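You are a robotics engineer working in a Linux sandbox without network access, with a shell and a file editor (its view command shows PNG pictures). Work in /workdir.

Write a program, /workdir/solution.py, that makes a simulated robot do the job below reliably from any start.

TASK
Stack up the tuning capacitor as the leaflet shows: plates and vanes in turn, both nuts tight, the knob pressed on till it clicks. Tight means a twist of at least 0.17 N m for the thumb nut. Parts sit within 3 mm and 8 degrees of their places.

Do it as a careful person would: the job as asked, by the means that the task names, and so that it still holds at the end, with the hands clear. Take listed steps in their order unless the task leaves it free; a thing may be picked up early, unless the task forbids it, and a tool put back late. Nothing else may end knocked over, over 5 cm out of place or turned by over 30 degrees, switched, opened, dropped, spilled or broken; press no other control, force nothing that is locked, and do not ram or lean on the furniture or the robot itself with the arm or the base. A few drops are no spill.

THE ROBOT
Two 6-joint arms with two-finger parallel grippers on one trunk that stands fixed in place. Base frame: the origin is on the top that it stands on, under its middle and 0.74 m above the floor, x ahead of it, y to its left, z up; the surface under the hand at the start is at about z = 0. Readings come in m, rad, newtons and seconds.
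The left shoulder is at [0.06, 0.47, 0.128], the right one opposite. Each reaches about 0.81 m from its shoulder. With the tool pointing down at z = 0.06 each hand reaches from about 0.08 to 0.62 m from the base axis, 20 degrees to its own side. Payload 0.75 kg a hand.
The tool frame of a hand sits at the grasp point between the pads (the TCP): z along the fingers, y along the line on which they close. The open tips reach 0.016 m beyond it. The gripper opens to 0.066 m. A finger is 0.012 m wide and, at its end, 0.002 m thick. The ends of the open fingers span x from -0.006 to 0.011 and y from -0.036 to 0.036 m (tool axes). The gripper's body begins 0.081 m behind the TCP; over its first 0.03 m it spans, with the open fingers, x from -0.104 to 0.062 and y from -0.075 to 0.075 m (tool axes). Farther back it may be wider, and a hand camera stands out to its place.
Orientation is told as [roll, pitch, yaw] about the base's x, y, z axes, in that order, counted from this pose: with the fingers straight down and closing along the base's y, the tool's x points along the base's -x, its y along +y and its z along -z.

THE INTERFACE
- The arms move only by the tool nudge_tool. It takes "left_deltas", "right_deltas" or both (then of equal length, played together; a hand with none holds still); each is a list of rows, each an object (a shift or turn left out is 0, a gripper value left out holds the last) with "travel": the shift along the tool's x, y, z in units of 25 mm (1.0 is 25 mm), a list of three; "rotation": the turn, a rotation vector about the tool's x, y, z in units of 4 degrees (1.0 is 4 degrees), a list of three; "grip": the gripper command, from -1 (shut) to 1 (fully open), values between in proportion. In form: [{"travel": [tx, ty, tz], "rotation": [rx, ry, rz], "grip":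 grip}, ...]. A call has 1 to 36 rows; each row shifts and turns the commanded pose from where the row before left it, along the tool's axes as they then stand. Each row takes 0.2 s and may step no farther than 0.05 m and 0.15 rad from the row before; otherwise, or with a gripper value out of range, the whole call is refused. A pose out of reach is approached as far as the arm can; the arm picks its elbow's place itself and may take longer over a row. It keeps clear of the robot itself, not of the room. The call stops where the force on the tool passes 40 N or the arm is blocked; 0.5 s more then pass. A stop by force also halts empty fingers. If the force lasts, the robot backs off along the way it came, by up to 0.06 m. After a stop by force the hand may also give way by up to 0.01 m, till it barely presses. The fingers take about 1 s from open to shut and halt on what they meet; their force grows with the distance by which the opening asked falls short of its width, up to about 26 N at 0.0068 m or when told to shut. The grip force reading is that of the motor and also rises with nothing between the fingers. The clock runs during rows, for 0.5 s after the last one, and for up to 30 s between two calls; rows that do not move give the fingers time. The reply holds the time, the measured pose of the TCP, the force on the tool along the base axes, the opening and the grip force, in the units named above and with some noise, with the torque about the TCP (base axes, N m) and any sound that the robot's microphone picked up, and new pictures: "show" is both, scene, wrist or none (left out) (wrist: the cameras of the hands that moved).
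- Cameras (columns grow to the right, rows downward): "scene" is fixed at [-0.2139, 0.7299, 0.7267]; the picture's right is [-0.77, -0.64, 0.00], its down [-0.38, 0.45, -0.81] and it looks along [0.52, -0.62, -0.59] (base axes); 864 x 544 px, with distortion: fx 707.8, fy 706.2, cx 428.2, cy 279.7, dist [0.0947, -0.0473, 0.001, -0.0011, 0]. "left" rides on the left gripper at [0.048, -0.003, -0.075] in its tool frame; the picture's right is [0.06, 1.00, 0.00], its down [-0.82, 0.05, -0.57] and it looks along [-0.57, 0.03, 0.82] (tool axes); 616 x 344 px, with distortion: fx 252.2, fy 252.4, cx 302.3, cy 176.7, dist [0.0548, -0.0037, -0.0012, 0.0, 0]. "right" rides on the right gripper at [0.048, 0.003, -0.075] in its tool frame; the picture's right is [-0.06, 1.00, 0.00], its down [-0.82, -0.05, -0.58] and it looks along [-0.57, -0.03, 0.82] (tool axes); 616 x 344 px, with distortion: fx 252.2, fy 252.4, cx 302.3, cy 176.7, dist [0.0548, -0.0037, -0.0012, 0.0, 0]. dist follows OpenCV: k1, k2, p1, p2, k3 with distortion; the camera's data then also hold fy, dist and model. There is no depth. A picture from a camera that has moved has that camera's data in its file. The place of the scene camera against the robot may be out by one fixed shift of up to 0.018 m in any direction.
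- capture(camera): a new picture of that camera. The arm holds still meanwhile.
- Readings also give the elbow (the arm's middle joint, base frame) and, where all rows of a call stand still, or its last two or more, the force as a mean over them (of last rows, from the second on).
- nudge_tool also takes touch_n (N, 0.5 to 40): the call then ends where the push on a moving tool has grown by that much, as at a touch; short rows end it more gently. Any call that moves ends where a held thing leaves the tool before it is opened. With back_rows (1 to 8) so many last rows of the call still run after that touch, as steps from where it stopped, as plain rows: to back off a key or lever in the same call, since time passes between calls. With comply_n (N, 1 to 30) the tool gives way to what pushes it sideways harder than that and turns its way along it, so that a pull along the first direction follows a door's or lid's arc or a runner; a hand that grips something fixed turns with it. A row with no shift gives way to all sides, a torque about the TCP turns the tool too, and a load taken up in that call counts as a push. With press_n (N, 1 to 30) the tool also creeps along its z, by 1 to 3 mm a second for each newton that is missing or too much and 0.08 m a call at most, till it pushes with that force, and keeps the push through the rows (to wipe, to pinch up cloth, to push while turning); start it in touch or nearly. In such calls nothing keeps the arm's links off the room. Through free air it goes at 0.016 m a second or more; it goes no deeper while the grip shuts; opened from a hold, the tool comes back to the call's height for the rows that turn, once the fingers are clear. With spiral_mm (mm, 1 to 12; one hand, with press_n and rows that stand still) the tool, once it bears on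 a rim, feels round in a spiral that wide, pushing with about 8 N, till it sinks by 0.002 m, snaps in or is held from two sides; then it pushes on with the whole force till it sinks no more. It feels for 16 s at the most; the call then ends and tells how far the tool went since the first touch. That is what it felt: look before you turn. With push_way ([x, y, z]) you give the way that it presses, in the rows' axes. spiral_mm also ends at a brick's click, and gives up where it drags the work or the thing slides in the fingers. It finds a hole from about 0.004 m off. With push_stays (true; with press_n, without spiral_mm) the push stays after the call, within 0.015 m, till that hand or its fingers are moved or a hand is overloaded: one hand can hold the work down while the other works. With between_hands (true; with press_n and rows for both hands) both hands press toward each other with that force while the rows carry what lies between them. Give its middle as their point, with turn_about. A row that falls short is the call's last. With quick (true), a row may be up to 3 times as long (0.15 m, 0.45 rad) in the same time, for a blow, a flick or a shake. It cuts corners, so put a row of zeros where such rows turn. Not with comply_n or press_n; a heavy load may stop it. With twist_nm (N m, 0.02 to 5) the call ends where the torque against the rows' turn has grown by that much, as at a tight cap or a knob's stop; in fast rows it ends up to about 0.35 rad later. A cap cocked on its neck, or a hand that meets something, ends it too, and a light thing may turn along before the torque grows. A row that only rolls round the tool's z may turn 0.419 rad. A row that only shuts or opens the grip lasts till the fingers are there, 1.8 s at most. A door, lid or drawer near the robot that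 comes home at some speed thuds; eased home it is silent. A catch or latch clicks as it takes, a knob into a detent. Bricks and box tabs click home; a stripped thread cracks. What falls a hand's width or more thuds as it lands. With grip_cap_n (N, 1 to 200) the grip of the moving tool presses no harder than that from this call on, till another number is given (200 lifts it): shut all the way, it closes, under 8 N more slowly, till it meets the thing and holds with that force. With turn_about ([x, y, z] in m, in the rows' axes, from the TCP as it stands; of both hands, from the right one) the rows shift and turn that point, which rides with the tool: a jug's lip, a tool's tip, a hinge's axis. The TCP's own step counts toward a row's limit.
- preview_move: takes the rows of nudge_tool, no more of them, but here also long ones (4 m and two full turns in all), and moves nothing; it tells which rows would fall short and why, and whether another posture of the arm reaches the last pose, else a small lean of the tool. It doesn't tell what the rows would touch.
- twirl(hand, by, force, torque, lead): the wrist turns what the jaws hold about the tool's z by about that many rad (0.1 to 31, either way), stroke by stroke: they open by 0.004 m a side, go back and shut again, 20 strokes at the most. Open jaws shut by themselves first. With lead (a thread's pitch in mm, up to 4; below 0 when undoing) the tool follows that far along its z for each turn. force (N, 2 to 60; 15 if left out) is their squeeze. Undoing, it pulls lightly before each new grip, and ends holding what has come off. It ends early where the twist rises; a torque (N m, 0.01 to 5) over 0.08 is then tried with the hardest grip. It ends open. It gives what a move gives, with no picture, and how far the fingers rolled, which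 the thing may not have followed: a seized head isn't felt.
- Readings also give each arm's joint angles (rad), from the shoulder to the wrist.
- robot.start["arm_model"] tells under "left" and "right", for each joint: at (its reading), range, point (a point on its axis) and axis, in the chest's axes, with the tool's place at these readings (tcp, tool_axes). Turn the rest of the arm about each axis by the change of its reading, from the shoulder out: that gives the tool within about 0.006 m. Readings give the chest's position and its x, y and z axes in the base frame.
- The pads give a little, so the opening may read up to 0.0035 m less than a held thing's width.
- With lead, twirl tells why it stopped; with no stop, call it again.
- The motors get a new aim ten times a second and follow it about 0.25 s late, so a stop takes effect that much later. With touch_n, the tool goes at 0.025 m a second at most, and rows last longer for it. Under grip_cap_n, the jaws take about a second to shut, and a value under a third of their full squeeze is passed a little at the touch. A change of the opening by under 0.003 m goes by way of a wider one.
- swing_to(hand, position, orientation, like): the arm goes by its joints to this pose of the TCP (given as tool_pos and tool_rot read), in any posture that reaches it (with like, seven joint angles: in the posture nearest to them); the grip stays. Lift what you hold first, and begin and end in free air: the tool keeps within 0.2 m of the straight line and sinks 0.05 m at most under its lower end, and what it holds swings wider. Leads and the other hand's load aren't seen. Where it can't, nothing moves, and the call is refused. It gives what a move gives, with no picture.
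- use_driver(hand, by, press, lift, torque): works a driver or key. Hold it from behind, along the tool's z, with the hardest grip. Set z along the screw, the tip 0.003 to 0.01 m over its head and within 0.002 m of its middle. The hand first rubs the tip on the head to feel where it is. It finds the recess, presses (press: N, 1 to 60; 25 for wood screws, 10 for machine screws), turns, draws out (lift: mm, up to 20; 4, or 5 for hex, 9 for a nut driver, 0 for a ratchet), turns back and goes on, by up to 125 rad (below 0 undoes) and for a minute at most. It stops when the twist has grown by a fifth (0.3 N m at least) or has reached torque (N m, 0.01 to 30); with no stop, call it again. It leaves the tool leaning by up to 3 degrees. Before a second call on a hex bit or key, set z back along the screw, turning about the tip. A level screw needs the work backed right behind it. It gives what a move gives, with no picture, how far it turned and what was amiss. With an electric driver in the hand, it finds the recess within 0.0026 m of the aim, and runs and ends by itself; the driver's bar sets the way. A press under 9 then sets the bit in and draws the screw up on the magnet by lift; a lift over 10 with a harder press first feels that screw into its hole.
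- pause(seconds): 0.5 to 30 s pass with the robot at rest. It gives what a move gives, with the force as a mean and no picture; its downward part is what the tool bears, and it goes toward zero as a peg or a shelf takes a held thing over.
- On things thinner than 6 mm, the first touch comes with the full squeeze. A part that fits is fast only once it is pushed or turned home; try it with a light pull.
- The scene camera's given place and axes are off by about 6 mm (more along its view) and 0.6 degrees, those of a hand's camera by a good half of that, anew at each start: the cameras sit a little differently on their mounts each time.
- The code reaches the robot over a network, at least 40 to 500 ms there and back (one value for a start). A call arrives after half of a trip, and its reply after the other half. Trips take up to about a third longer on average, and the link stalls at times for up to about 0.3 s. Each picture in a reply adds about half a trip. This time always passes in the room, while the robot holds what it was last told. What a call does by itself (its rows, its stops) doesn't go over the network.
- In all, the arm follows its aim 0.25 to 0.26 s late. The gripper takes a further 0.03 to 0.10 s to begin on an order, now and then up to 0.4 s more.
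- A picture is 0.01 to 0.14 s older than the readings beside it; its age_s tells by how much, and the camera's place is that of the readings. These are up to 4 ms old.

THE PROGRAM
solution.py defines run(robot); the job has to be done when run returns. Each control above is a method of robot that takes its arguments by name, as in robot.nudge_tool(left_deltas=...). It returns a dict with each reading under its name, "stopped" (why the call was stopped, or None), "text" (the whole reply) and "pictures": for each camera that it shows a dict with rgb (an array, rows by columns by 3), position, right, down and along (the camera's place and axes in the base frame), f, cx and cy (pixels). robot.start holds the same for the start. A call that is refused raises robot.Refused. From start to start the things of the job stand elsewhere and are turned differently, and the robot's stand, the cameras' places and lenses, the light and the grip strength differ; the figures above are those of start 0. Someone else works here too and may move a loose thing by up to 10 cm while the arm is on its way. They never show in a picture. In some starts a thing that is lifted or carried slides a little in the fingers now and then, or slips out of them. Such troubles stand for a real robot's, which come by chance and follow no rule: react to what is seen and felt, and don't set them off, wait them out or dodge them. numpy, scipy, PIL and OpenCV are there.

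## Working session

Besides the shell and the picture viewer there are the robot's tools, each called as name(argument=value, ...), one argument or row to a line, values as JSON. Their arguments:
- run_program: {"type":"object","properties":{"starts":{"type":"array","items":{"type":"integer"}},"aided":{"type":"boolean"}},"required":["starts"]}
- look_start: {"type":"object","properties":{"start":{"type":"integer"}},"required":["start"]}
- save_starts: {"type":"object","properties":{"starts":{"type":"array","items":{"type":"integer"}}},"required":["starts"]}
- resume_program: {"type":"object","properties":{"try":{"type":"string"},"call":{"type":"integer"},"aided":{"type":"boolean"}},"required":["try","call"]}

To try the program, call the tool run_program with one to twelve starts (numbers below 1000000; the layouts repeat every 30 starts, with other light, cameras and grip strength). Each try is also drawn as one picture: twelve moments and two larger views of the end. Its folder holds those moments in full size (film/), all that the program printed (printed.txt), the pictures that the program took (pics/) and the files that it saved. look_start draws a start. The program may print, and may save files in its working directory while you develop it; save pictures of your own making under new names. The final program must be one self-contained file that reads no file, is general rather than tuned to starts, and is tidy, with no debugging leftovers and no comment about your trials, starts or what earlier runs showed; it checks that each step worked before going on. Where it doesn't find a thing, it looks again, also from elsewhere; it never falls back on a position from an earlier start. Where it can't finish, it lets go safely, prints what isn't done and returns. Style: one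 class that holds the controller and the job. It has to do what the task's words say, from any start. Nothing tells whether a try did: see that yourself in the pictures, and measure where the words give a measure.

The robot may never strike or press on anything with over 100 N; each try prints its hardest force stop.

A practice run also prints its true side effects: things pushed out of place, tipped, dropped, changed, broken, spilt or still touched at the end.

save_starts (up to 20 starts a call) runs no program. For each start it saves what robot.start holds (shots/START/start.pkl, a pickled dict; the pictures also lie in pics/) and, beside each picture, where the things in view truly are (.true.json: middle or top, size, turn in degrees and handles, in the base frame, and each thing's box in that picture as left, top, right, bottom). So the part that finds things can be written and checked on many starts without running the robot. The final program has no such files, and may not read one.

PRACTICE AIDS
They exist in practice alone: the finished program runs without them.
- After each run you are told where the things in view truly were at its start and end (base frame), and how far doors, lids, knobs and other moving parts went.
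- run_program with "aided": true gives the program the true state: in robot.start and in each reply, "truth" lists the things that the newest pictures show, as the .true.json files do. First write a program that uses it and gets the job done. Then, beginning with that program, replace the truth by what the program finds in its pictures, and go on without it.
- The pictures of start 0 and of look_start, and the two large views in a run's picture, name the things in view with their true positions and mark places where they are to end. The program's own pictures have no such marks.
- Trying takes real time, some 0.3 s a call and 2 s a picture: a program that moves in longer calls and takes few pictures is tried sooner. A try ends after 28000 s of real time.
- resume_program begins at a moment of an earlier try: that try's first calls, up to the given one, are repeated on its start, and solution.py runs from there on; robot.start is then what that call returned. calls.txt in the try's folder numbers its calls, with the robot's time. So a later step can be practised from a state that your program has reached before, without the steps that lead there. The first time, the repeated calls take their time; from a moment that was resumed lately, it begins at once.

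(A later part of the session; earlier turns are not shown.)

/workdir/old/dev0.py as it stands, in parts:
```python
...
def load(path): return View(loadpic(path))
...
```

```bash
cd /workdir && cat src/m_motion.py src/n_see.py src/o_hand.py
```

```text
# ---------------------------------------------------------------- the controller and the job

OPEN = 0.066


class CapacitorJob:
    def __init__(self, robot):
        self.robot = robot
        self.reply = robot.start
        self.arms = [self.new_arm('left', (-1, 1, 1, -1, 1, -1)), self.new_arm('right', (1, 1, 1, 1, 1, 1))]
        self.note(robot.start)
        self.sightings, self.marks = [], []
        self.base = None
        self.leaflet = None
        self.back_wall, self.side_wall = 0.68, -0.6
        self.parts = []
        self.stack = []

    def new_arm(self, hand, signs):
        start = self.robot.start
        shoulder = np.add(start['chest position'], start['arm_model'][hand]['point'][1])
        seat = inv(read_pose(start, hand)) @ view_of(start['pictures'][hand]).T
        q = inverse(shoulder, read_pose(start, hand))
        return Record(hand=hand, shoulder=shoulder, signs=np.array(signs), side=np.sign(shoulder[1]), seat=seat,
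                      errors=np.zeros(18), q=q, aim=q, width=0.0, load=None)

    # ------------------------------------------------------------ moving

    def note(self, reply):
        self.reply = reply
        for arm in self.arms:
            angles = np.delete(reply[arm.hand + '_joint angles'], 2) * arm.signs
            finer = inverse(arm.shoulder, read_pose(reply, arm.hand))
            arm.q = finer if finer is not None and np.abs(finer - angles).max() < 0.02 else angles
            arm.width = reply[arm.hand + '_grip_width']
        if reply['stopped']: self.say('STOPPED', reply['stopped'])  #dbg
        return reply

    def swing(self, arm, q):
        """Swings to the joint angles q, which also makes the commanded pose known again."""
        aim = q - DROOP * weight_torques(q)
        T = forward(arm.shoulder, aim)
        self.note(self.robot.swing_to(hand=arm.hand, position=T[:3, 3].tolist(),
                                      orientation=Rotation.from_matrix(T[:3, :3] @ DOWN).as_euler('xyz').tolist(),
                                      like=np.insert(aim * arm.signs, 2, 0).tolist()))
        arm.aim = arm.q if self.reply['stopped'] else aim
        return not self.reply['stopped']

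    def send(self, arm, aims, stride=0.04, still=1, grip=None, **options):
        """Leads the motors' aim through these joint angles; tells whether the arm went unhindered."""
        path = [arm.aim]
        for aim in aims:
            path += joint_steps(arm.shoulder, path[-1], aim, stride, min(0.135, 5 * stride))
        path += path[-1:] * still
        rows = rows_between([forward(arm.shoulder, q) for q in path])
        if grip is not None:
            rows[0]['grip'] = float(np.clip(2 * grip / OPEN - 1, -1, 1))
        for first in range(0, len(rows), 36):
            chosen = options if first + 36 >= len(rows) else {k: v for k, v in options.items() if k != 'show'}
            self.note(self.robot.nudge_tool(**{arm.hand + '_deltas': rows[first:first + 36]}, **chosen))
            if self.reply['stopped']:
                arm.aim = arm.q
                return False
        arm.aim = path[-1]
        return True

    def move(self, arm, readings, **options):
        """Goes through these joint readings, aiming beyond each for the joints' sag and friction."""
        aims, before = [], arm.q
        for q in readings:
            aims.append(q - DROOP * weight_torques(q) + LAG * np.clip((q - before) / 0.002, -1, 1))
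            before = q
        return self.send(arm, aims, **options)

    def slide(self, arm, start, end, step=0.01, **options):
        """Moves the tool along the straight line between two poses, as far as that is in reach."""
        count = int(np.ceil(norm(end[:3, 3] - start[:3, 3]) / step + 1e-9))
        readings = [readings_for(arm, between(start, end, share)) for share in np.arange(1, count + 1) / count]
        return self.move(arm, [q for q in readings if q is not None], **options)

    def settle(self, arm, q, points, tolerance):
        """Comes down onto the readings q again and again till the tool's points lie within tolerance in x and y."""
        wanted = apply(true_tool(arm, q), points)
        aim = q - DROOP * weight_torques(q) + LAG
        for attempt in range(12):
            back = aim - LAG - (0.012, 0.025, 0.02, 0.025, 0.025, 0.025)
            if not self.send(arm, [back, back, aim], stride=0.012):
                return False
            miss = apply(true_tool(arm, arm.q), points) - wanted
            if np.linalg.norm(miss[:, :2], axis=1).max() < tolerance * (1 + 0.08 * attempt) and abs(miss[0, 2]) < 0.004:
                break
            aim = aim + (q - arm.q) / (attempt + 1.3)
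        self.say('settle', attempt + 1, miss.ravel() * 1e3)  #dbg
        return True

    def set_grip(self, arm, width):
        return self.send(arm, [], still=2, grip=width)

    # ------------------------------------------------------------ keeping clear

    def beyond_room(self, points, with_base=True):
        """How far each point is from the walls, the leaflet, the mast and the capacitor."""
        gaps = [self.back_wall - points[:, 0], points[:, 1] - self.side_wall,
                beyond_column(points, (0, 0), 0.03, 2.0), beyond_column(points, (0, 0), 0.056, 0.075)]
        if self.leaflet is not None:
            gaps.append(beyond_leaflet(points, self.leaflet))
        if with_base and self.base is not None:
            gaps.append(beyond_base(points, self.base))
        return np.min(gaps, 0)

    def clearance(self, arm, q, width=OPEN, load=None, with_base=True):
        """The least gap between the arm, with what it carries, and what it must not touch."""
        T = true_tool(arm, q)
        hand = hand_spheres(width)
        if load is not None:
            carried = apply(load.T, load.kind.points[::12])
            hand = np.vstack([hand, np.c_[carried, np.full(len(carried), 0.003)]])
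        centres, radii = apply(T, hand[:, :3]), hand[:, 3]
        links = link_spheres(arm, q)
        own = np.minimum.reduce([beyond_column(centres, arm.shoulder, 0.105, 0.02),
                                 beyond_column(centres, arm.shoulder, 0.06, 0.15),
                                 beyond_rod(centres, arm.shoulder, links[-1, :3], 0.02)])
        return min((np.minimum(self.beyond_room(centres, with_base), own) - radii).min(),
                   (self.beyond_room(links[:, :3]) - links[:, 3]).min(),
                   (centres[8:16, 2] - radii[8:16]).min() - 0.02)

    def route(self, arm, goal):
        """Joint readings to pass through on the way to goal; of several ways, the first that is clear enough."""
        def raised(q):
            T = true_tool(arm, q)
            above = readings_for(arm, shift(z=max(0.0, 0.165 - T[2, 3])) @ T)
            return q if above is None else above

        def drawn_in(q, roll):
            return np.array([q[0], -0.1, 1.7, 0, 1.54, roll])

        def margin(q):
            height = true_tool(arm, q)[2, 3] - (0.05 if arm.load is None else 0.07)
            return min(self.clearance(arm, q, max(arm.width, 0.03), arm.load), height)

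        a, b = arm.q, goal
        inner = [drawn_in(a, a[5]), drawn_in(b, b[5])]
        ways = [[], [raised(a), raised(b)], [raised(a), inner[0], raised(b)], [raised(a), inner[1], raised(b)],
                inner, [raised(a), *inner, raised(b)], [raised(a), inner[0], drawn_in(b, a[5]), inner[1], raised(b)]]
        enough = min(0.025, margin(a), margin(b)) - 0.003
        margins = []
        for way in ways:
            stops = [a, *way, b]
            margins.append(min((margin(q) for one, other in zip(stops, stops[1:])
                                for q in joint_steps(arm.shoulder, one, other, 0.025, 0.2)), default=enough))
            if margins[-1] >= enough:
                break
        if max(margins) < enough: self.say('TIGHT ROUTE', enough, margins)  #dbg
        return [*ways[int(np.argmax(margins))], b]

    def travel(self, arm, goal, **options):
        return self.move(arm, self.route(arm, goal), **options)

    def park(self, arm):
        home = np.array([-0.2 * arm.side, -0.3, 1.7, 0, 1.74, 0])
        if np.abs(arm.q - home).max() > 0.05:
            self.travel(arm, home)
            self.swing(arm, home)

    # ------------------------------------------------------------ seeing

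    def look(self, arm, q=None, **options):
        """Travels to q, if given, and takes a picture with the hand's camera."""
        if q is None or not self.travel(arm, q, show='wrist', still=2, **options):
            self.send(arm, [], show='wrist')
        return self.wrist_view(arm, self.reply)

    def wrist_view(self, arm, reply):
        view = view_of(reply['pictures'][arm.hand])
        view.arm, view.q, view.width = arm, arm.q, arm.width
        view.T = true_tool(arm, arm.q) @ camera_seat(arm)
        mask_fingers(view, camera_seat(arm), max(arm.width, 0.002))
        return view

    def viewpoints(self, arm, target, distance, angle, margin):
        """Readings from which the camera sees target at this distance, this angle off the tool's axis."""
        outward = rot_z(np.arctan2(*(target - arm.shoulder)[1::-1]))
        sight = np.array([-np.sin(angle), 0, np.cos(angle)])
        found = []
        for lean, sideways in itertools.product((0, -0.35, 0.3, 0.6, 0.85), (0, -0.3, 0.3)):
            for heading in np.arange(-5, 6) * 0.55:
                rot = outward @ turn((sideways, -lean, 0)) @ rot_z(heading) @ DOWN
                way = rot @ sight
                T = pose(rot, target - distance * way - rot @ arm.seat[:3, 3])
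                q = readings_for(arm, T) if way[2] < -0.55 and T[2, 3] > 0.045 + margin else None
                if q is not None and self.clearance(arm, q) > margin:
                    found.append(Record(q=q, way=way, lean=np.hypot(lean, sideways)))
        return found

    def sight_fingers(self, arm, view):
        """Measures how the camera sits on the hand from the outline of the fingers."""
        bare = Record(**{**vars(view), 'clear': np.pad(np.ones_like(view.clear)[4:-4, 4:-4], 4), 'responses': None})
        guesses = [inv(camera_seat(arm)) @ shift(z=z) for z in (-0.004, 0, 0.004)]
        fit = best_fit(bare, finger_shape(view.width), guesses, 20, [0.004] * 3 + [0.005] * 3)
        if fit is not None and fit.score > 0.55:
            self.sightings.append(sighting_of(view, fit, None, [0.0001] * 3 + [0.001] * 3))
        self.say('fingers', arm.hand, fit and fit.score)  #dbg

    def sight_base(self, view, doubt):
        """Fits the base in a wrist view, where it is expected within doubt (m); None if it is not there."""
        T = inv(view.T) @ self.base
        steps = (-1, 0, 1) if doubt > 0.006 else (0,)
        guesses = [turned_about(T @ shift(z=0.5 * doubt * z), BASE.middle, turn(np.array(tip) * min(2 * doubt, 0.06)))
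                   for z in steps for tip in itertools.product(steps, repeat=3)]
        span = min(doubt * view.f[0] / norm(T[:3, 3]) * 1.5 + 3, 60)
        fit = best_fit(view, BASE.shape, guesses, span, [0.01] * 3 + [0.1] * 3, self.stack_covers(view))
        self.say('base', view.arm.hand, fit and (fit.score, fit.count, twist_of(inv(T) @ fit.T) * 1e3))  #dbg
        return fit if fit is not None and fit.score > 0.5 and fit.count > 60 else None

    def stack_covers(self, view):
        return [(step.kind.shape, inv(view.T) @ self.base @ step.seat) for step in self.stack]

    def calibrate(self, arm, count, doubt):
        """Looks at the base from count sides, and learns from that where the base, the tool and the camera are."""
        taken, good = [], 0
        while good < count and len(taken) < count + 4:
            target = apply(self.base, (0, 0, 0.03))
            options = (self.viewpoints(arm, target, 0.22, 20 * DEG, 0.015 + doubt)
                       or self.viewpoints(arm, target, 0.3, 30 * DEG, 0.015 + doubt))
            if not options:
                break
            scale = np.array([3, 2, 2, 2, 2, 0.8])
            if taken:
                choice = max(options, key=lambda o: min(norm((o.q - q) * scale) for q in taken) - o.lean + o.way[2] * -2)
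            else:
                choice = min(options, key=lambda o: o.lean + o.way[2] + 0.2 * abs(o.q[5]))
            taken.append(choice.q)
            view = self.look(arm, choice.q, grip=OPEN)
            if sum(s.arm is arm and s.mark is None for s in self.sightings) < 3:
                self.sight_fingers(arm, view)
            fit = self.sight_base(view, doubt)
            if fit is not None:
                self.sightings.append(sighting_of(view, fit, len(self.marks) - 1, [0.0003] * 3 + [0.002] * 3))
                self.marks = adjust(self.arms, self.sightings, self.marks)
                self.base = self.marks[-1]
                good += 1
                doubt = max(0.005, doubt / 2.2)
        self.say('calibrated', arm.hand, arm.errors[:6] / DEG, arm.errors[12:15] * 1e3, twist_of(self.base))  #dbg
        return good >= min(count, 3)

    def locate(self, view, kind, T, doubt, thorough):
        """Fits a loose part that is expected within doubt (m) of T; thorough, it tries all leans and turns."""
        middle = apply(T, kind.middle)
        if not thorough:
            rotations = [T[:3, :3] @ turn(tip) for tip in 0.1 * np.vstack([np.zeros(3), np.eye(3), -np.eye(3)])]
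            heights = middle[2] + np.array([-0.003, 0.003])
        else:
            leans = (0.2, 0.45, 0.8, 1.57) if kind.round else (0.2, 0.42)
            tips = [np.eye(3)] + [turn(rot_z(a)[:, 0] * lean) for lean in leans for a in np.arange(8) * np.pi / 4]
            yaws = (0,) if kind.round else yaw_of(T) + np.array([-0.2, -0.1, 0, 0.1, 0.2])
            rotations = [tip @ rot_z(yaw) for tip in tips for yaw in yaws]
            heights = (0.006, 0.015, 0.024)
        back = inv(view.T)
        guesses = [back @ pose(rot, (*middle[:2], z) - rot @ kind.middle) for rot in rotations for z in heights]
        span = min(doubt * view.f[0] / norm(apply(back, middle)) + 3, 50)
        covers = [] if self.base is None else [(BASE.shape, back @ self.base)]
        fit = best_fit(view, kind.shape, guesses, span, [0.01] * 3 + [0.2] * 3, covers, 8)
        self.say('locate', kind.name, fit and (fit.score, fit.count, apply(view.T @ fit.T, kind.middle), tilt_of(view.T @ fit.T) / DEG))  #dbg
        if fit is None or fit.score < kind.least_score or fit.count < 25:
            return None
        return placed_fit(view, kind, fit)

    def inspect_load(self, view, doubt):
        """Measures how the carried part sits in the hand; tells whether it is there."""
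        arm, load = view.arm, view.arm.load
        seat = camera_seat(arm)
        contact = apply(inv(load.T), (0.003, 0, TIP - 0.004))
        tips = np.vstack([np.zeros(3), np.eye(3), -np.eye(3), 2 * np.eye(3)[:2], -2 * np.eye(3)[:2]]) * 20 * doubt
        guesses = [inv(seat) @ shift(z=z) @ turned_about(load.T, contact, turn(tip)) for tip in tips for z in (-doubt / 2, doubt / 2)]
        fit = best_fit(view, load.kind.shape, guesses, 3 + doubt * 3500, [0.003] * 3 + [0.1] * 3)
        self.say('load', fit and (fit.score, fit.count, twist_of(inv(load.T) @ seat @ fit.T) * 1e3))  #dbg
        if fit is None or fit.score < load.kind.least_score - 0.1 or fit.count < 15:
            return False
        load.T = seat @ fit.T
        return True

    # ------------------------------------------------------------ picking up

    def mounting(self, arm, step, held, width):
        """The best turn of a part that sits at held in the hand for going on at step; None if there is none."""
        kind, best = step.kind, None
        for angle in np.arange(12) * np.pi / 6 if kind.round else (0,):
            seated = self.base @ step.seat @ pose(rot_z(angle)) @ inv(held)
            lean = np.arccos(np.clip(-seated[2, 2], -1, 1))
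            tips = apply(inv(self.base @ step.seat) @ seated, fingertips(width))
            off_axis = norm(held[:2, 3] + held[:2, 2] * kind.middle[2])
            if lean > kind.most_lean or tips[:, 2].min() < -0.005 or ((kind is NUT or kind is KNOB) and off_axis > 0.004):
                return None
            poses = [shift(z=z) @ seated for z in np.linspace(0, step.mouth + 0.012 - step.seat[2, 3], 4)]
            readings = [readings_for(arm, T) for T in poses]
            if any(q is None for q in readings):
                continue
            pins = apply(self.base, PINS)
            gap = min(hand_gap(T, width + extra, pins) for T in poses for extra in (0, 0.008))
            room = min(self.clearance(arm, q, width + 0.01, with_base=False) for q in readings[::3])
            if gap > 0.001 and room > 0.005:
                q = readings[-1]
                cost = 300 * max(0, 0.005 - gap) + 0.1 * abs(q[5]) + 3 * max(0, 0.75 - q[2]) + 3 * max(0, abs(q[5]) - 2.7)
                if best is None or cost < best.cost:
                    best = Record(cost=cost, angle=angle)
        return best

    def grasp_options(self, part):
        """All grips of a part, each with the leans that the hand may take, cheapest first."""
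        kind, options = part.kind, []
        for index, grip in enumerate(kind.grips):
            upright = part.T @ grip.T
            contact = np.array([0.003 * (not kind.round), 0, grip.contact])
            slope = -np.arcsin(np.clip(upright[2, 1], -1, 1))
            for level, pitch in itertools.product((0, 0.5, 1) if abs(slope) > 0.06 else (0,), PITCHES):
                T = turned_about(upright, contact, turn((-level * slope, 0, 0)) @ rot_y(pitch))
                lean = np.arccos(np.clip(-T[2, 2], -1, 1))
                opening = min(OPEN, grip.width + (0.014 if kind.round else 0.012))
                sunk = max(0.0, lowest_point(part) - apply(T, fingertips(opening))[:, 2].min())
                cost = (3 * abs(pitch) + 2 * abs(level * slope) + 1.5 * lean + 250 * sunk + grip.cost
                        + 2 * part.tried.count(index))
                if lean < 1.1:
                    options.append(Record(T=T, index=index, width=grip.width, opening=opening, cost=cost))
        return sorted(options, key=lambda option: option.cost)

    def plan_grasp(self, part, step, arms):
        """The best grasp of a part; with a step, one that lets the part go on there directly is preferred."""
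        others = [apply(p.T, p.kind.points[::3]) for p in self.parts
                  if p is not part and norm(p.T[:3, 3] - part.T[:3, 3]) < 0.2]
        others = np.vstack([apply(self.base, PINS), apply(self.base, BASE.points), *others])
        best = None
        for option in self.grasp_options(part):
            if best is not None and option.cost > best.total:
                break
            for arm in arms:
                ends = [readings_for(arm, option.T @ shift(z=z)) for z in (0.004, -0.035)]
                if any(q is None for q in ends):
                    continue
                room = min(self.clearance(arm, q, option.opening, with_base=False) for q in ends)
                gap = min(hand_gap(option.T @ shift(z=z), option.opening, others) for z in (0, -0.02))
                if room < 0.002:
                    continue
                q = ends[1]
                total = (option.cost + 60 * max(0, 0.02 - room) + 400 * max(0, 0.004 - gap) + 0.1 * abs(q[5])
                         + 3 * max(0, 0.75 - q[2]) + self.landing_cost(part, option))
                if step is not None and (best is None or total < best.total):
                    mounting = self.mounting(arm, step, inv(option.T) @ part.T, option.width)
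                    total += 4 if mounting is None else mounting.cost
                if best is None or total < best.total:
                    best = Record(**vars(option), arm=arm, total=total)
        if best: self.say('grasp', best.arm.hand, best.index, round(best.cost, 2), round(best.total, 2), np.arccos(-best.T[2, 2]) / DEG)  #dbg
        return best

    def landing_cost(self, part, option):
        return 0.0

    def approach(self, plan):
        """The pose, backed off along the fingers, from which the hand goes in."""
        for back in (0.075, 0.055):
            q = readings_for(plan.arm, plan.T @ shift(z=-back))
            if q is not None and self.clearance(plan.arm, q, plan.opening) > 0.005:
                return plan.T @ shift(z=-back)
        return plan.T @ shift(z=-0.035)

    def grasp(self, part, plan):
        """Goes in from the approach, shuts the fingers and lifts; tells whether the part came along."""
        arm, kind = plan.arm, part.kind
        above = plan.T @ shift(z=-0.022)
        self.slide(arm, true_tool(arm, arm.q), above, grip=plan.opening, still=0)
        self.settle(arm, readings_for(arm, above), np.array([(0, 0, TIP)]), kind.aim_within)
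        self.descend(arm, above, plan.T @ shift(z=kind.press))
        T = true_tool(arm, arm.q)
        self.say('at grasp', twist_of(inv(plan.T) @ T) * 1e3, self.reply[arm.hand + '_force'])  #dbg
        self.set_grip(arm, 0)
        part.tried.append(plan.index)
        self.say('shut', arm.width, plan.width)  #dbg
        held = abs(arm.width - plan.width + 0.0015) < 0.0045
        if held:
            arm.load = Record(kind=kind, part=part, T=shift(z=0) @ inv(pose(plan.T[:3, :3], plan.T[:3, 3])) @ part.T, width=arm.width)
        else:
            self.set_grip(arm, plan.opening)
        self.slide(arm, T, self.approach(plan), show='wrist' if held else 'none', still=2)
        return held and self.still_holds(arm) and self.inspect_load(self.wrist_view(arm, self.reply), 0.004)

    def descend(self, arm, start, end, step=0.005, **options):
        """Goes on from a settled pose along a line, keeping the aim's offset so that no joint stirs needlessly."""
        count = int(np.ceil(norm(end[:3, 3] - start[:3, 3]) / step + 1e-9))
        first = readings_for(arm, start)
        readings = [readings_for(arm, between(start, end, share)) for share in np.arange(1, count + 1) / count]
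        aims = [arm.aim + q - first - 2 * LAG * np.clip((first - q) / 0.006, 0, 1) for q in readings if q is not None]
        return self.send(arm, aims, **options)

    def still_holds(self, arm):
        return arm.load is not None and abs(arm.width - arm.load.width) < 0.004
```

```bash
cd /workdir && cat dev.py b.sh exp/dbg.py exp/e6.py mont.py && cat tmp/c7.py && ls tmp old shots/0 shots/0/pics && cat shots/0/pics/*scene.true.json | head -60
```

```text
import os; os.environ['OMP_NUM_THREADS']='1'; os.environ['OPENBLAS_NUM_THREADS']='1'
import glob,json,pickle,sys,time
sys.path.insert(0,'/workdir')
from mont import mont
for _f in sorted(glob.glob('/workdir/src/*.py')):
    if os.path.basename(_f)<'m': exec(compile(open(_f).read(),_f,'exec'))
_j=''.join(open(f).read() for f in sorted(glob.glob('/workdir/src/*.py')) if os.path.basename(f)>='m')
if _j: open('/workdir/tmp/JOB.py','w').write(_j);exec(compile(_j,'/workdir/tmp/JOB.py','exec'))
np.set_printoptions(linewidth=200,suppress=True,precision=4)
def loadpic(path):
    p=json.load(open(path+'.json'));p['rgb']=cv2.imread(path+'.png')[...,::-1].copy();return p
def load(path): return view_of(loadpic(path))
def runlog(d):
    """log entries with 'files' = {camera: path}"""
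    L=pickle.load(open(d+'/log.pkl','rb'));F={c:sorted(f[:-4] for f in glob.glob(f'{d}/pics/*_{c}.png')) for c in('left','right','scene')}
    for c in F: F[c].sort(key=lambda f:int(os.path.basename(f).split('_')[0]))
    for r in L: r['files']={c:F[c].pop(0) for c in r.get('pictures',{}) if F[c]}
    return L
def draw(v,items,sc=3,crop=True,pad=8):
    im=cv2.resize(v.rgb[...,::-1],None,fx=sc,fy=sc,interpolation=cv2.INTER_CUBIC);A=[]
    for k,(S,T,*cov) in enumerate(items):
        _,uv,_=seen_edges(v,S,T,*cov);A.append(uv)
        for u in (uv+.5)*sc-.5: cv2.circle(im,tuple((u*8).round().astype(int)),7,[(255,0,255),(255,255,0),(0,0,255),(255,0,0)][k%4],-1,cv2.LINE_AA,3)
    uv=np.vstack(A) if A else []
    if crop and len(uv):
        a=np.maximum((uv.min(0)-pad)*sc,0).astype(int);b=((uv.max(0)+pad)*sc).astype(int);im=im[a[1]:b[1],a[0]:b[0]]
    return im
def truth(s):
    T={}
    for f in sorted(glob.glob(f'/workdir/shots/{s%30}/pics/*.true.json')):
        for t in json.load(open(f))['things']: T[(t['name'],tuple(t['centre']))]=t
    return list(T.values())
#!/bin/bash
cd /workdir; cat src/*.py exp/dbg.py exp/$1.py > solution.py; python3 -m py_compile solution.py


import pickle, time
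class Spy:
    def __init__(s,r): s.r=r;s.start=r.start;s.Refused=r.Refused;s.log=[dict(r.start,tag='start')];s.tag='';s.extra={};s.txt=open('trace.txt','w');s.t0=time.time();s.np=0
    def __getattr__(s,n):
        def f(**k):
            r=getattr(s.r,n)(**k);e=dict(r,tag=s.tag,call=n,args={a:b for a,b in k.items() if 'deltas' not in a},**s.extra)
            if e.get('pictures'): e['pictures']={c:{k:v for k,v in p.items() if k!='rgb'} for c,p in e['pictures'].items()};s.np+=1
            if getattr(s,'job',None): e['state']=dict(errors={a.hand:a.errors for a in s.job.arms},base=s.job.base,load={a.hand:a.load and (a.load.kind.name,a.load.T) for a in s.job.arms})
            s.log.append(e)
            if r.get('sound'): s.say('SOUND',r['sound'])
            return r
        return f
    def say(s,*a):
        def fm(x):
            if isinstance(x,(tuple,list)): return '('+' '.join(map(fm,x))+')'
            if isinstance(x,np.ndarray): return '['+' '.join((f'{v:.1f}' if np.abs(x).max()>.99 else f'{v:.4f}') for v in x.ravel())+']'
            if isinstance(x,float): return f'{x:.4f}' if abs(x)<.1 else f'{x:.2f}'
            return str(x)
        s.txt.write(f'{len(s.log)-1} '+' '.join(map(fm,a))+'\n');s.txt.flush()
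    def save(s):
        s.say('real time',time.time()-s.t0,'cpu',time.process_time(),'pictures',s.np)
        s.log[0]['pictures']={c:{} for c in s.log[0].get('pictures',{})}
        pickle.dump(s.log,open('log.pkl','wb'))
np.set_printoptions(linewidth=200,suppress=True,precision=4)
CapacitorJob.say=lambda self,*a: self.robot.say(*a)
KINDS={'notched plate':PLATE,'brass vane':VANE,'ceramic end plate':END_PLATE,'red collar':COLLAR,'thumb nut':NUT,'fluted black knob':KNOB}
def true_parts(T):
    out=[]
    for t in T:
        if t['name'] in KINDS:
            k=KINDS[t['name']];R=rot_z(t['yaw']*DEG);m=k.middle*[1,1,0]+[0,0,t['size'][2]/2]
            out.append(Record(kind=k,T=pose(R,t['centre']-R@m),tried=[],tilt=t['tilt']))
    return out
def aided_setup(robot):
    spy=Spy(robot);j=CapacitorJob(spy);spy.job=j
    for a in j.arms: j.swing(a,a.q);j.park(a)
    T=spy.capture(camera='scene')['truth']
    b=[t for t in T if t['name']=='capacitor base'][0];j.base=flat(*b['centre'][:2],b['yaw']*DEG);j.marks=[j.base]
    j.leaflet=flat(.58,.03,0);j.parts=true_parts(T)
    return spy,j
def run(robot):
    spy,j=aided_setup(robot);L,R=j.arms;steps=assembly_steps()
    try:
        j.calibrate(L,6,.025);a=L;step=steps[0]
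        part=min((p for p in j.parts if p.kind is PLATE),key=lambda p:p.tilt+5*(norm(p.T[:3,3]-a.shoulder)<.26))
        o=min(j.viewpoints(a,apply(part.T,part.kind.middle),.18,18*DEG,.02),key=lambda o:o.lean+o.way[2]+.1*abs(o.q[5]))
        f=j.locate(j.look(a,o.q),PLATE,part.T,.01,True);part.T=f.T
        plan=j.plan_grasp(part,step,[a]);v=j.look(a,readings_for(a,j.approach(plan)))
        f=fuse(PLATE,f,j.locate(v,PLATE,part.T,.004,False));part.T=f.T;plan=j.plan_grasp(part,step,[a])
        j.say(j.grasp(part,plan),j.mounting(a,step,a.load.T,a.width))
        mouth=lambda z:j.base@step.seat@shift(z=step.mouth+z-step.seat[2,3])@inv(a.load.T)
        j.travel(a,readings_for(a,mouth(.035)));j.slide(a,mouth(.035),mouth(.008))
        for off in ((0,0),(1,0),(0,1),(-1,0),(0,-1),(2,0),(0,2),(-2,0),(0,-2),(0,3),(0,0)):
            v=j.look(a);j.inspect_load(v,.001)
            T=inv(v.T)@j.base;fb=fit_shape(v,BASE.shape,T,[.002,.002,.0005,.002,.002,.02],(3,2,2,1.5),[(PLATE.shape,inv(camera_seat(a))@a.load.T)])
            j.say('hover base',fb.score,fb.count,twist_of(inv(T)@fb.T)*1e3)
            G=j.base@shift(off[0]*MM,off[1]*MM)@inv(j.base)@mouth(0);q=readings_for(a,G);r=np.hypot(*(G[:2,3]-a.shoulder[:2]))
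            j.settle(a,q-[0,.006/r,0,0,0,0],apply(a.load.T,PLATE.holes),.0005)
            rel=lambda:(apply(inv(j.base@step.seat@shift(z=step.mouth-step.seat[2,3]))@true_tool(a,a.q)@a.load.T,PLATE.holes)-PLATE.holes).ravel()*1e3
            j.say('OFF',off,rel());a0=a.aim
            j.send(a,[a0+[0,.016/r,0,0,0,0]],stride=.003,still=2,show='wrist');j.say('down',rel(),j.reply['left_mean force'])
            j.inspect_load(j.wrist_view(a,j.reply),.002);j.say('after',rel())
            if off==(0,0) and len(spy.log)>80: break
            j.send(a,[a0-[0,.03,0,0,0,0]],stride=.004)
        j.slide(a,mouth(-.008),j.base@step.seat@shift(z=-.002)@inv(a.load.T),step=.005);j.say('seated',rel(),j.reply['left_force'])
        j.set_grip(a,a.width+.008);T=true_tool(a,a.q);a.load=None;j.slide(a,T,shift(z=.11)@T);j.look(a)
        for b in j.arms:
          for q5 in(1.8,2.0,2.14):
            q=np.array([0,.3,1.,0,q5,2.9]);j.park(b);rows=rows_between([forward(b.shoulder,x) for x in [b.aim]+joint_steps(b.shoulder,b.aim,q,.1,.3)])
            j.say(q5,spy.preview_move(**{b.hand+'_deltas':rows})['text'][:400])
          break
    finally: spy.save()
import sys,cv2,numpy as np
def mont(files,out,cols=2,scale=1.0,labels=None):
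    ims=[cv2.imread(f) if isinstance(f,str) else f for f in files]
    ims=[cv2.resize(i,None,fx=scale,fy=scale,interpolation=cv2.INTER_AREA if scale<1 else cv2.INTER_CUBIC) for i in ims]
    h=max(i.shape[0] for i in ims);w=max(i.shape[1] for i in ims)
    rows=(len(ims)+cols-1)//cols
    M=np.zeros((rows*h,cols*w,3),np.uint8)
    for k,i in enumerate(ims):
        i=i.copy()
        lab=labels[k] if labels else (files[k][-28:] if isinstance(files[k],str) else str(k))
        cv2.putText(i,lab,(4,14),0,0.45,(0,0,255),1)
        M[k//cols*h:k//cols*h+i.shape[0],k%cols*w:k%cols*w+i.shape[1]]=i
    cv2.imwrite(out,M)
if __name__=='__main__':
    mont(sys.argv[4:],sys.argv[1],int(sys.argv[2]),float(sys.argv[3]))
exec(open('dev.py').read());exec(open('exp/dbg.py').read())
print([(s,t['size'],t['tilt'],t['foot_top_z']) for s in (0,5,12,20,22,27) for t in truth(s) if t['name']=='capacitor base'])
FLAT_SPREAD[3:5]=.02;OUT={}
for d in('runs/006_start12','runs/006_start22','runs/006_start20'):
    L=runlog(d);b=[t for t in [r for r in L if r['tag']=='scene'][0]['truth'] if t['name']=='capacitor base'][0];W=flat(*b['centre'][:2],b['yaw']*DEG)
    j=CapacitorJob.__new__(CapacitorJob);j.say=lambda *a:None;j.base=W;j.marks=[W];j.sightings=[];j.stack=[]
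    j.arms=[Record(hand=h,shoulder=np.array([.06,.47*s,.128]),errors=np.zeros(18),seat=inv(read_pose(L[0],h))@load(L[0]['files'][h]).T) for h,s in(('left',1),('right',-1))]
    def V(a,r): a.q=inverse(a.shoulder,read_pose(r,a.hand));a.width=.066;return j.wrist_view(a,{'pictures':{a.hand:loadpic(r['files'][a.hand])}})
    for a in j.arms:
        doubt=.025
        for r in L:
            if r['tag']=='base' and r['files'] and r['hand']==a.hand:
                v=V(a,r)
                if doubt>.006: j.sight_fingers(a,v)
                f=j.sight_base(v,doubt)
                if f: j.sightings.append(sighting_of(v,f,0,[.0003]*3+[.002]*3));j.marks=adjust(j.arms,j.sightings,j.marks);j.base=j.marks[0];doubt=max(.005,doubt/2.2)
    print(d,'base',(j.base[:3,3]-W[:3,3])*1e3,'normal',j.base[:3,2]*1e3);P=[]
    for a in j.arms:
        last=None
        for r in L:
            if r['tag'] in KINDS and r['files'] and r['hand']==a.hand and r['target']['tilt']==0 and not KINDS[r['tag']].round:
                p=true_parts([r['target']])[0];v=V(a,r);f=j.locate(v,p.kind,p.T,.008,False)
                if f and f.score>.6:
                    if r['target']!=last: print('\n  ',a.hand,p.kind.name,p.T[:3,3].round(3),end=' ');last=r['target']
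                    print(np.r_[f.T[:3,3]-p.T[:3,3],f.T[:2,2]].__mul__(1e3).round(1),end=' ');P.append((a,v.q,inv(v.T)@f.T,p.T))
    print();OUT[d]=None
old:
dev0.py
src0

shots/0:
pics
start.pkl

shots/0/pics:
000_left.json
000_left.png
000_left.true.json
000_right.json
000_right.png
000_right.true.json
000_scene.json
000_scene.png
000_scene.true.json

tmp:
JOB.py
base.pkl
base2.pkl
base3.pkl
base4.pkl
c1.py
c2.py
c3.py
c4.py
c5.py
c6.py
c7.py
m1.png
m2.png
m3.png
m6.png
{"time_s": 0.0, "things": [{"name": "capacitor base", "centre": [0.325, -0.012, 0.051], "size": [0.16, 0.124, 0.102], "yaw": 169.0, "tilt": 0, "foot_top_z": [0.0, 0.102], "box": [413, 232, 531, 334]}, {"name": "notched plate", "centre": [0.164, 0.331, 0.015], "size": [0.116, 0.045, 0.012], "yaw": -177.0, "tilt": 10, "foot_top_z": [-0.002, 0.032], "box": [352, 458, 450, 520]}, {"name": "notched plate", "centre": [0.304, 0.381, 0.009], "size": [0.116, 0.045, 0.012], "yaw": -151.0, "tilt": 5, "foot_top_z": [-0.001, 0.02], "box": [242, 426, 341, 467]}, {"name": "notched plate", "centre": [0.16, 0.121, 0.01], "size": [0.116, 0.045, 0.012], "yaw": -74.0, "tilt": 15, "foot_top_z": [-0.002, 0.021], "box": [474, 350, 532, 420]}, {"name": "notched plate", "centre": [0.474, 0.326, 0.015], "size": [0.116, 0.045, 0.012], "yaw": -173.0, "tilt": 10, "foot_top_z": [-0.001, 0.031], "box": [202, 341, 282, 380]}, {"name": "ceramic end plate", "centre": [0.232, 0.259, 0.02], "size": [0.12, 0.054, 0.008], "yaw": 175.0, "tilt": 0, "foot_top_z": [0.016, 0.024], "box": [407, 393, 446, 449]}, {"name": "brass vane", "centre": [0.421, -0.133, 0.006], "size": [0.052, 0.08, 0.012], "yaw": -94.0, "tilt": 0, "foot_top_z": [0.0, 0.012], "box": [445, 228, 484, 250]}, {"name": "brass vane", "centre": [0.575, -0.365, 0.006], "size": [0.052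, 0.08, 0.012], "yaw": 97.0, "tilt": 0, "foot_top_z": [0.0, 0.012], "box": [467, 159, 495, 172]}, {"name": "brass vane", "centre": [0.288, -0.194, 0.015], "size": [0.052, 0.08, 0.012], "yaw": 48.0, "tilt": 0, "foot_top_z": [0.009, 0.021], "box": [533, 231, 563, 258]}, {"name": "brass vane", "centre": [0.322, -0.294, 0.015], "size": [0.052, 0.08, 0.012], "yaw": -175.0, "tilt": 0, "foot_top_z": [0.009, 0.021], "box": [545, 204, 578, 225]}, {"name": "red collar", "centre": [0.211, -0.395, 0.014], "size": [0.018, 0.018, 0.01], "yaw": -127.0, "tilt": 0, "foot_top_z": [0.009, 0.019], "box": [638, 210, 649, 220]}, {"name": "thumb nut", "centre": [0.122, -0.287, 0.007], "size": [0.025, 0.025, 0.013], "yaw": -174.0, "tilt": 0, "foot_top_z": [0.0, 0.013], "box": [655, 255, 671, 267]}, {"name": "thumb nut", "centre": [0.131, -0.352, 0.007], "size": [0.025, 0.025, 0.013], "yaw": 58.0, "tilt": 0, "foot_top_z": [0.0, 0.013], "box": [666, 237, 682, 249]}, {"name": "fluted black knob", "centre": [0.17, -0.074, 0.01], "size": [0.038, 0.038, 0.02], "yaw": 18.0, "tilt": 0, "foot_top_z": [0.0, 0.02], "box": [558, 298, 585, 323]}, {"name": "yellow test lead", "centre": [0.32, 0.42, 0.003], "corners": [[0.23, 0.447, 0.007], [0.23, 0.393, 0.007], [0.387, 0.399, 0.002], [0.394, 0.44, 0.002]], "top_z": 0.007, "box": [206, 423, 325, 515]}, {"name": "red test lead", "centre": [0.319, 0.53, 0.003], "corners": [[0.23, 0.557, 0.007], [0.23, 0.503, 0.007], [0.393, 0.51, 0.002], [0.39, 0.547, 0.002]], "top_z": 0.007, "box": [129, 474, 251, 565]}]}
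```

View /workdir/start0/pics/000_scene.png

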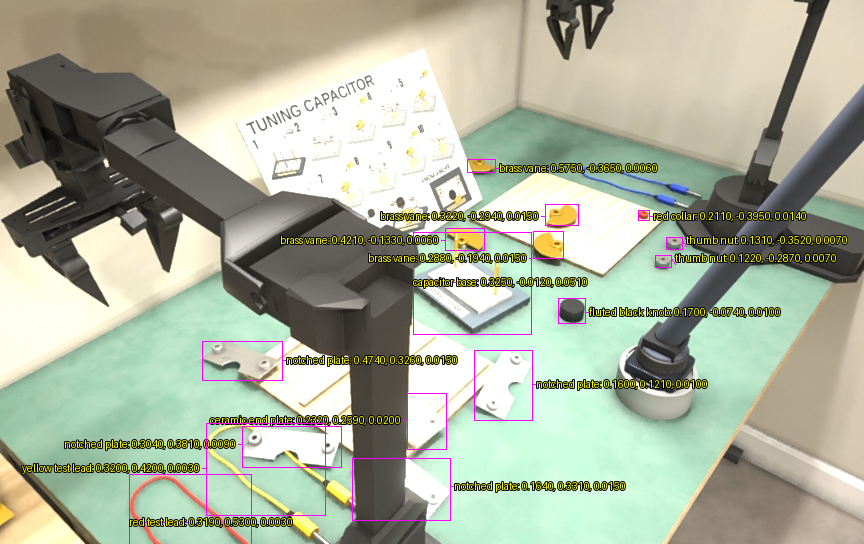

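```bash
cd /workdir && time python3 tmp/c7.py; python3 - <<'E'
import pickle
for s in (0,3,12,20,22):
    d=pickle.load(open(f'/workdir/shots/{s}/start.pkl','rb'));print(s,d['chest position'],d['chest axes'],d['arm_model']['left']['point'][:2],d['arm_model']['left']['axis'][:2])
E
cat old/dev0.py
```

```text
[(0, [0.16, 0.124, 0.102], 0, [0.0, 0.102]), (5, [0.16, 0.124, 0.102], 0, [0.0, 0.102]), (12, [0.16, 0.124, 0.102], 0, [0.0, 0.102]), (20, [0.16, 0.124, 0.102], 0, [0.0, 0.102]), (22, [0.16, 0.124, 0.102], 0, [0.0, 0.102]), (27, [0.16, 0.124, 0.102], 0, [0.0, 0.102])]
runs/006_start12 base [ 4.5767 -1.6675  0.1912] normal [ -3.1112   0.7073 999.9949]

   left end plate [0.379 0.239 0.016] [  4.   -1.1  -4.7 -14.2  20. ] [ 4.1 -0.9 -4.  -5.7  2.3] [ 4.4 -0.4 -3.9 -3.2  2.1] [  3.7  -1.1  -3.4 -10.3   0.9] 
   right vane [ 0.418 -0.157  0.009] [  3.4  -2.6  -4.  -11.   -4.3] [ 3.  -3.4 -3.2 -0.5  2.8] [ 2.7 -2.9 -2.8 -5.  -0.7] [ 3.  -3.5 -2.9 -0.7  2.6] 
   right vane [ 0.318 -0.19   0.009] [ 2.4 -1.8 -4.  -7.4  7.4] [ 2.5 -2.3 -3.2  3.5  8.2] [ 2.3 -1.9 -3.1 -6.1  3.8] [ 2.  -2.4 -2.9 -1.9  7.4] 
runs/006_start22 base [4.4115 0.073  0.0959] normal [ -5.1433   0.1843 999.9868]

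   right vane [ 0.361 -0.303  0.009] [ 3.9 -0.6 -5.1 -2.7  6.5] [ 3.9 -0.9 -4.5  3.7  4.9] [ 3.2 -0.6 -3.8 -1.4  1.5] [ 3.6 -1.8 -3.8  7.   2.9] 
runs/006_start20 base [-6.3969 -0.7438 -0.3244] normal [ 15.6212  -0.5132 999.8778]

   left end plate [0.388 0.28  0.009] [-3.1 -1.6 -7.2 20.7 -2.2] [-2.8 -1.7 -7.1 21.5 -6.3] [-3.2 -1.3 -6.6 19.   2.3] [-3.6 -2.  -7.1 26.2 -1.3] 
   right vane [ 0.308 -0.113  0.009] [-5.8 -1.4 -6.5 22.1 -6.7] [-5.8 -1.3 -5.8 27.9 -0.3] [-6.8 -0.5 -5.7 20.5 -9.4] [-4.8 -1.9 -5.6 16.7 -4.3] 
   right vane [ 0.396 -0.234  0.009] [ -5.1  -1.2  -7.8  20.8 -19.6] [-4.9 -1.2 -7.7 25.4 -6.3] [-5.6 -1.  -7.2 13.2 -1.5] [-4.9 -2.1 -7.  19.1 -6.5] 
   right vane [ 0.31  -0.267  0.009] [-5.6 -0.8 -7.3 29.2 -9.4] [-5.4 -0.9 -6.4  4.4  2.1] [-6.6  0.4 -6.8 19.4 -3.5] [-5.2 -2.1 -6.3 10.6 -3.1] 
0 [0.0, 0.0, 0.1281] [[1.0, 0.0, 0.0], [0.0, 1.0, 0.0], [0.0, 0.0, 1.0]] [[0.06, 0.47, -0.048], [0.06, 0.47, 0.0]] [[0.0, 0.0, -1.0], [-0.0063, 1.0, 0.0]]
3 [-0.0, 0.0, 0.1281] [[1.0, 0.0, 0.0], [0.0, 1.0, 0.0], [0.0, 0.0, 1.0]] [[0.06, 0.47, -0.048], [0.06, 0.47, 0.0]] [[0.0, 0.0, -1.0], [0.7998, 0.6003, 0.0]]
12 [0.0, -0.0001, 0.1279] [[1.0, 0.0004, 0.0], [-0.0004, 1.0, 0.0], [0.0, 0.0, 1.0]] [[0.06, 0.47, -0.048], [0.06, 0.47, 0.0]] [[0.0, 0.0, -1.0], [0.6712, 0.7413, 0.0]]
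20 [0.0, 0.0001, 0.128] [[1.0, 0.0004, 0.0], [-0.0004, 1.0, 0.0], [0.0, 0.0, 1.0]] [[0.06, 0.47, -0.048], [0.06, 0.47, 0.0]] [[0.0, 0.0, -1.0], [0.7782, 0.6281, 0.0]]
22 [0.0, -0.0001, 0.1278] [[1.0, 0.0, 0.0], [0.0, 1.0, 0.0], [0.0, 0.0, 1.0]] [[0.06, 0.47, -0.048], [0.06, 0.47, 0.0]] [[0.0, 0.0, -1.0], [0.8933, 0.4495, 0.0]]
import os; os.environ['OMP_NUM_THREADS']='1'; os.environ['OPENBLAS_NUM_THREADS']='1'
import glob,json,pickle,sys,time
sys.path.insert(0,'/workdir')
from mont import mont
exec(compile(''.join(open(f).read() for f in sorted(glob.glob('/workdir/src/*.py'))),'SRC','exec'))
np.set_printoptions(linewidth=200,suppress=True,precision=4)
def loadpic(path):
    p=json.load(open(path+'.json'));p['rgb']=cv2.imread(path+'.png')[...,::-1].copy();return p
def load(path): return View(loadpic(path))
def runlog(d):
    """log entries with 'files' = {camera: path}"""
    L=pickle.load(open(d+'/log.pkl','rb'));F={c:sorted(f[:-4] for f in glob.glob(f'{d}/pics/*_{c}.png')) for c in('left','right','scene')}
    for c in F: F[c].sort(key=lambda f:int(os.path.basename(f).split('_')[0]))
    for r in L: r['files']={c:F[c].pop(0) for c in r.get('pictures',{}) if F[c]}
    return L
def draw(v,items,sc=3,crop=True,pad=8):
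    im=cv2.resize(v.rgb[...,::-1],None,fx=sc,fy=sc,interpolation=cv2.INTER_CUBIC);A=[]
    for k,(S,T,*cov) in enumerate(items):
        _,_,uv,_=v.seen_edges(S,T,*cov);A.append(uv)
        for u in (uv+.5)*sc-.5: cv2.circle(im,tuple((u*8).round().astype(int)),7,[(255,0,255),(255,255,0),(0,0,255),(255,0,0)][k%4],-1,cv2.LINE_AA,3)
    uv=np.vstack(A) if A else []
    if crop and len(uv):
        a=np.maximum((uv.min(0)-pad)*sc,0).astype(int);b=((uv.max(0)+pad)*sc).astype(int);im=im[a[1]:b[1],a[0]:b[0]]
    return im
def crude(v):
    if v.clear.shape[0]==344: cv2.fillPoly(v.clear,[np.array([(0,165),(232,112),(238,150),(160,344),(0,344)]),np.array([(616,165),(385,112),(378,150),(455,344),(616,344)])],0)
    return v
def joint(V,Ts,make,par,free,reaches=(3,2,2,1.5,1.5,1.5)):
    par=dict(par);Ts=list(Ts)
    for reach in reaches:
        S=make(par);Sk=[make({**par,k:par[k]+.01}) for k in free];H=np.eye(len(free))*1.;g=np.zeros(len(free));R=[]
        for i,v in enumerate(V):
            Ts[i]=T=v.fit(S,Ts[i],[.02]*3+[.3]*3,(reach,)).T
            seen,P,uv,n=v.seen_edges(S,T);off,st=v.find_edges(uv,n,np.ceil(reach),.6*reach);eye=inv(T)[:3,3]
            J=((np.array([v.project(apply(T@twist(d),P)) for d in np.eye(6)*1e-5])-uv)*n).sum(2).T/1e-5
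            K=((np.array([v.project(apply(T,s.outline(eye)[0][seen])) for s in Sk])-uv)*n).sum(2).T/.01
            w=np.minimum(st/15,1)/(1+(off/(.35*reach))**2)**2/.25;A=np.linalg.inv(J.T@(w[:,None]*J)+np.eye(6)*10);B=K.T@(w[:,None]*J)
            H+=K.T@(w[:,None]*K)-B@A@B.T;g+=K.T@(w*off)-B@A@(J.T@(w*off));R.append(off[st>0])
        x=np.linalg.solve(H,g)*1.3
        for k,d in zip(free,x): par[k]+=d
    sd=np.sqrt(np.diag(np.linalg.inv(H)))
    print(' '.join(f'{k}={par[k]:.2f}({s:.2f})' for k,s in zip(free,sd)),'mad',np.median(np.abs(np.concatenate(R))).round(3))
    return par,Ts
real	0m43.414s
user	0m41.211s
sys	0m2.050s
```

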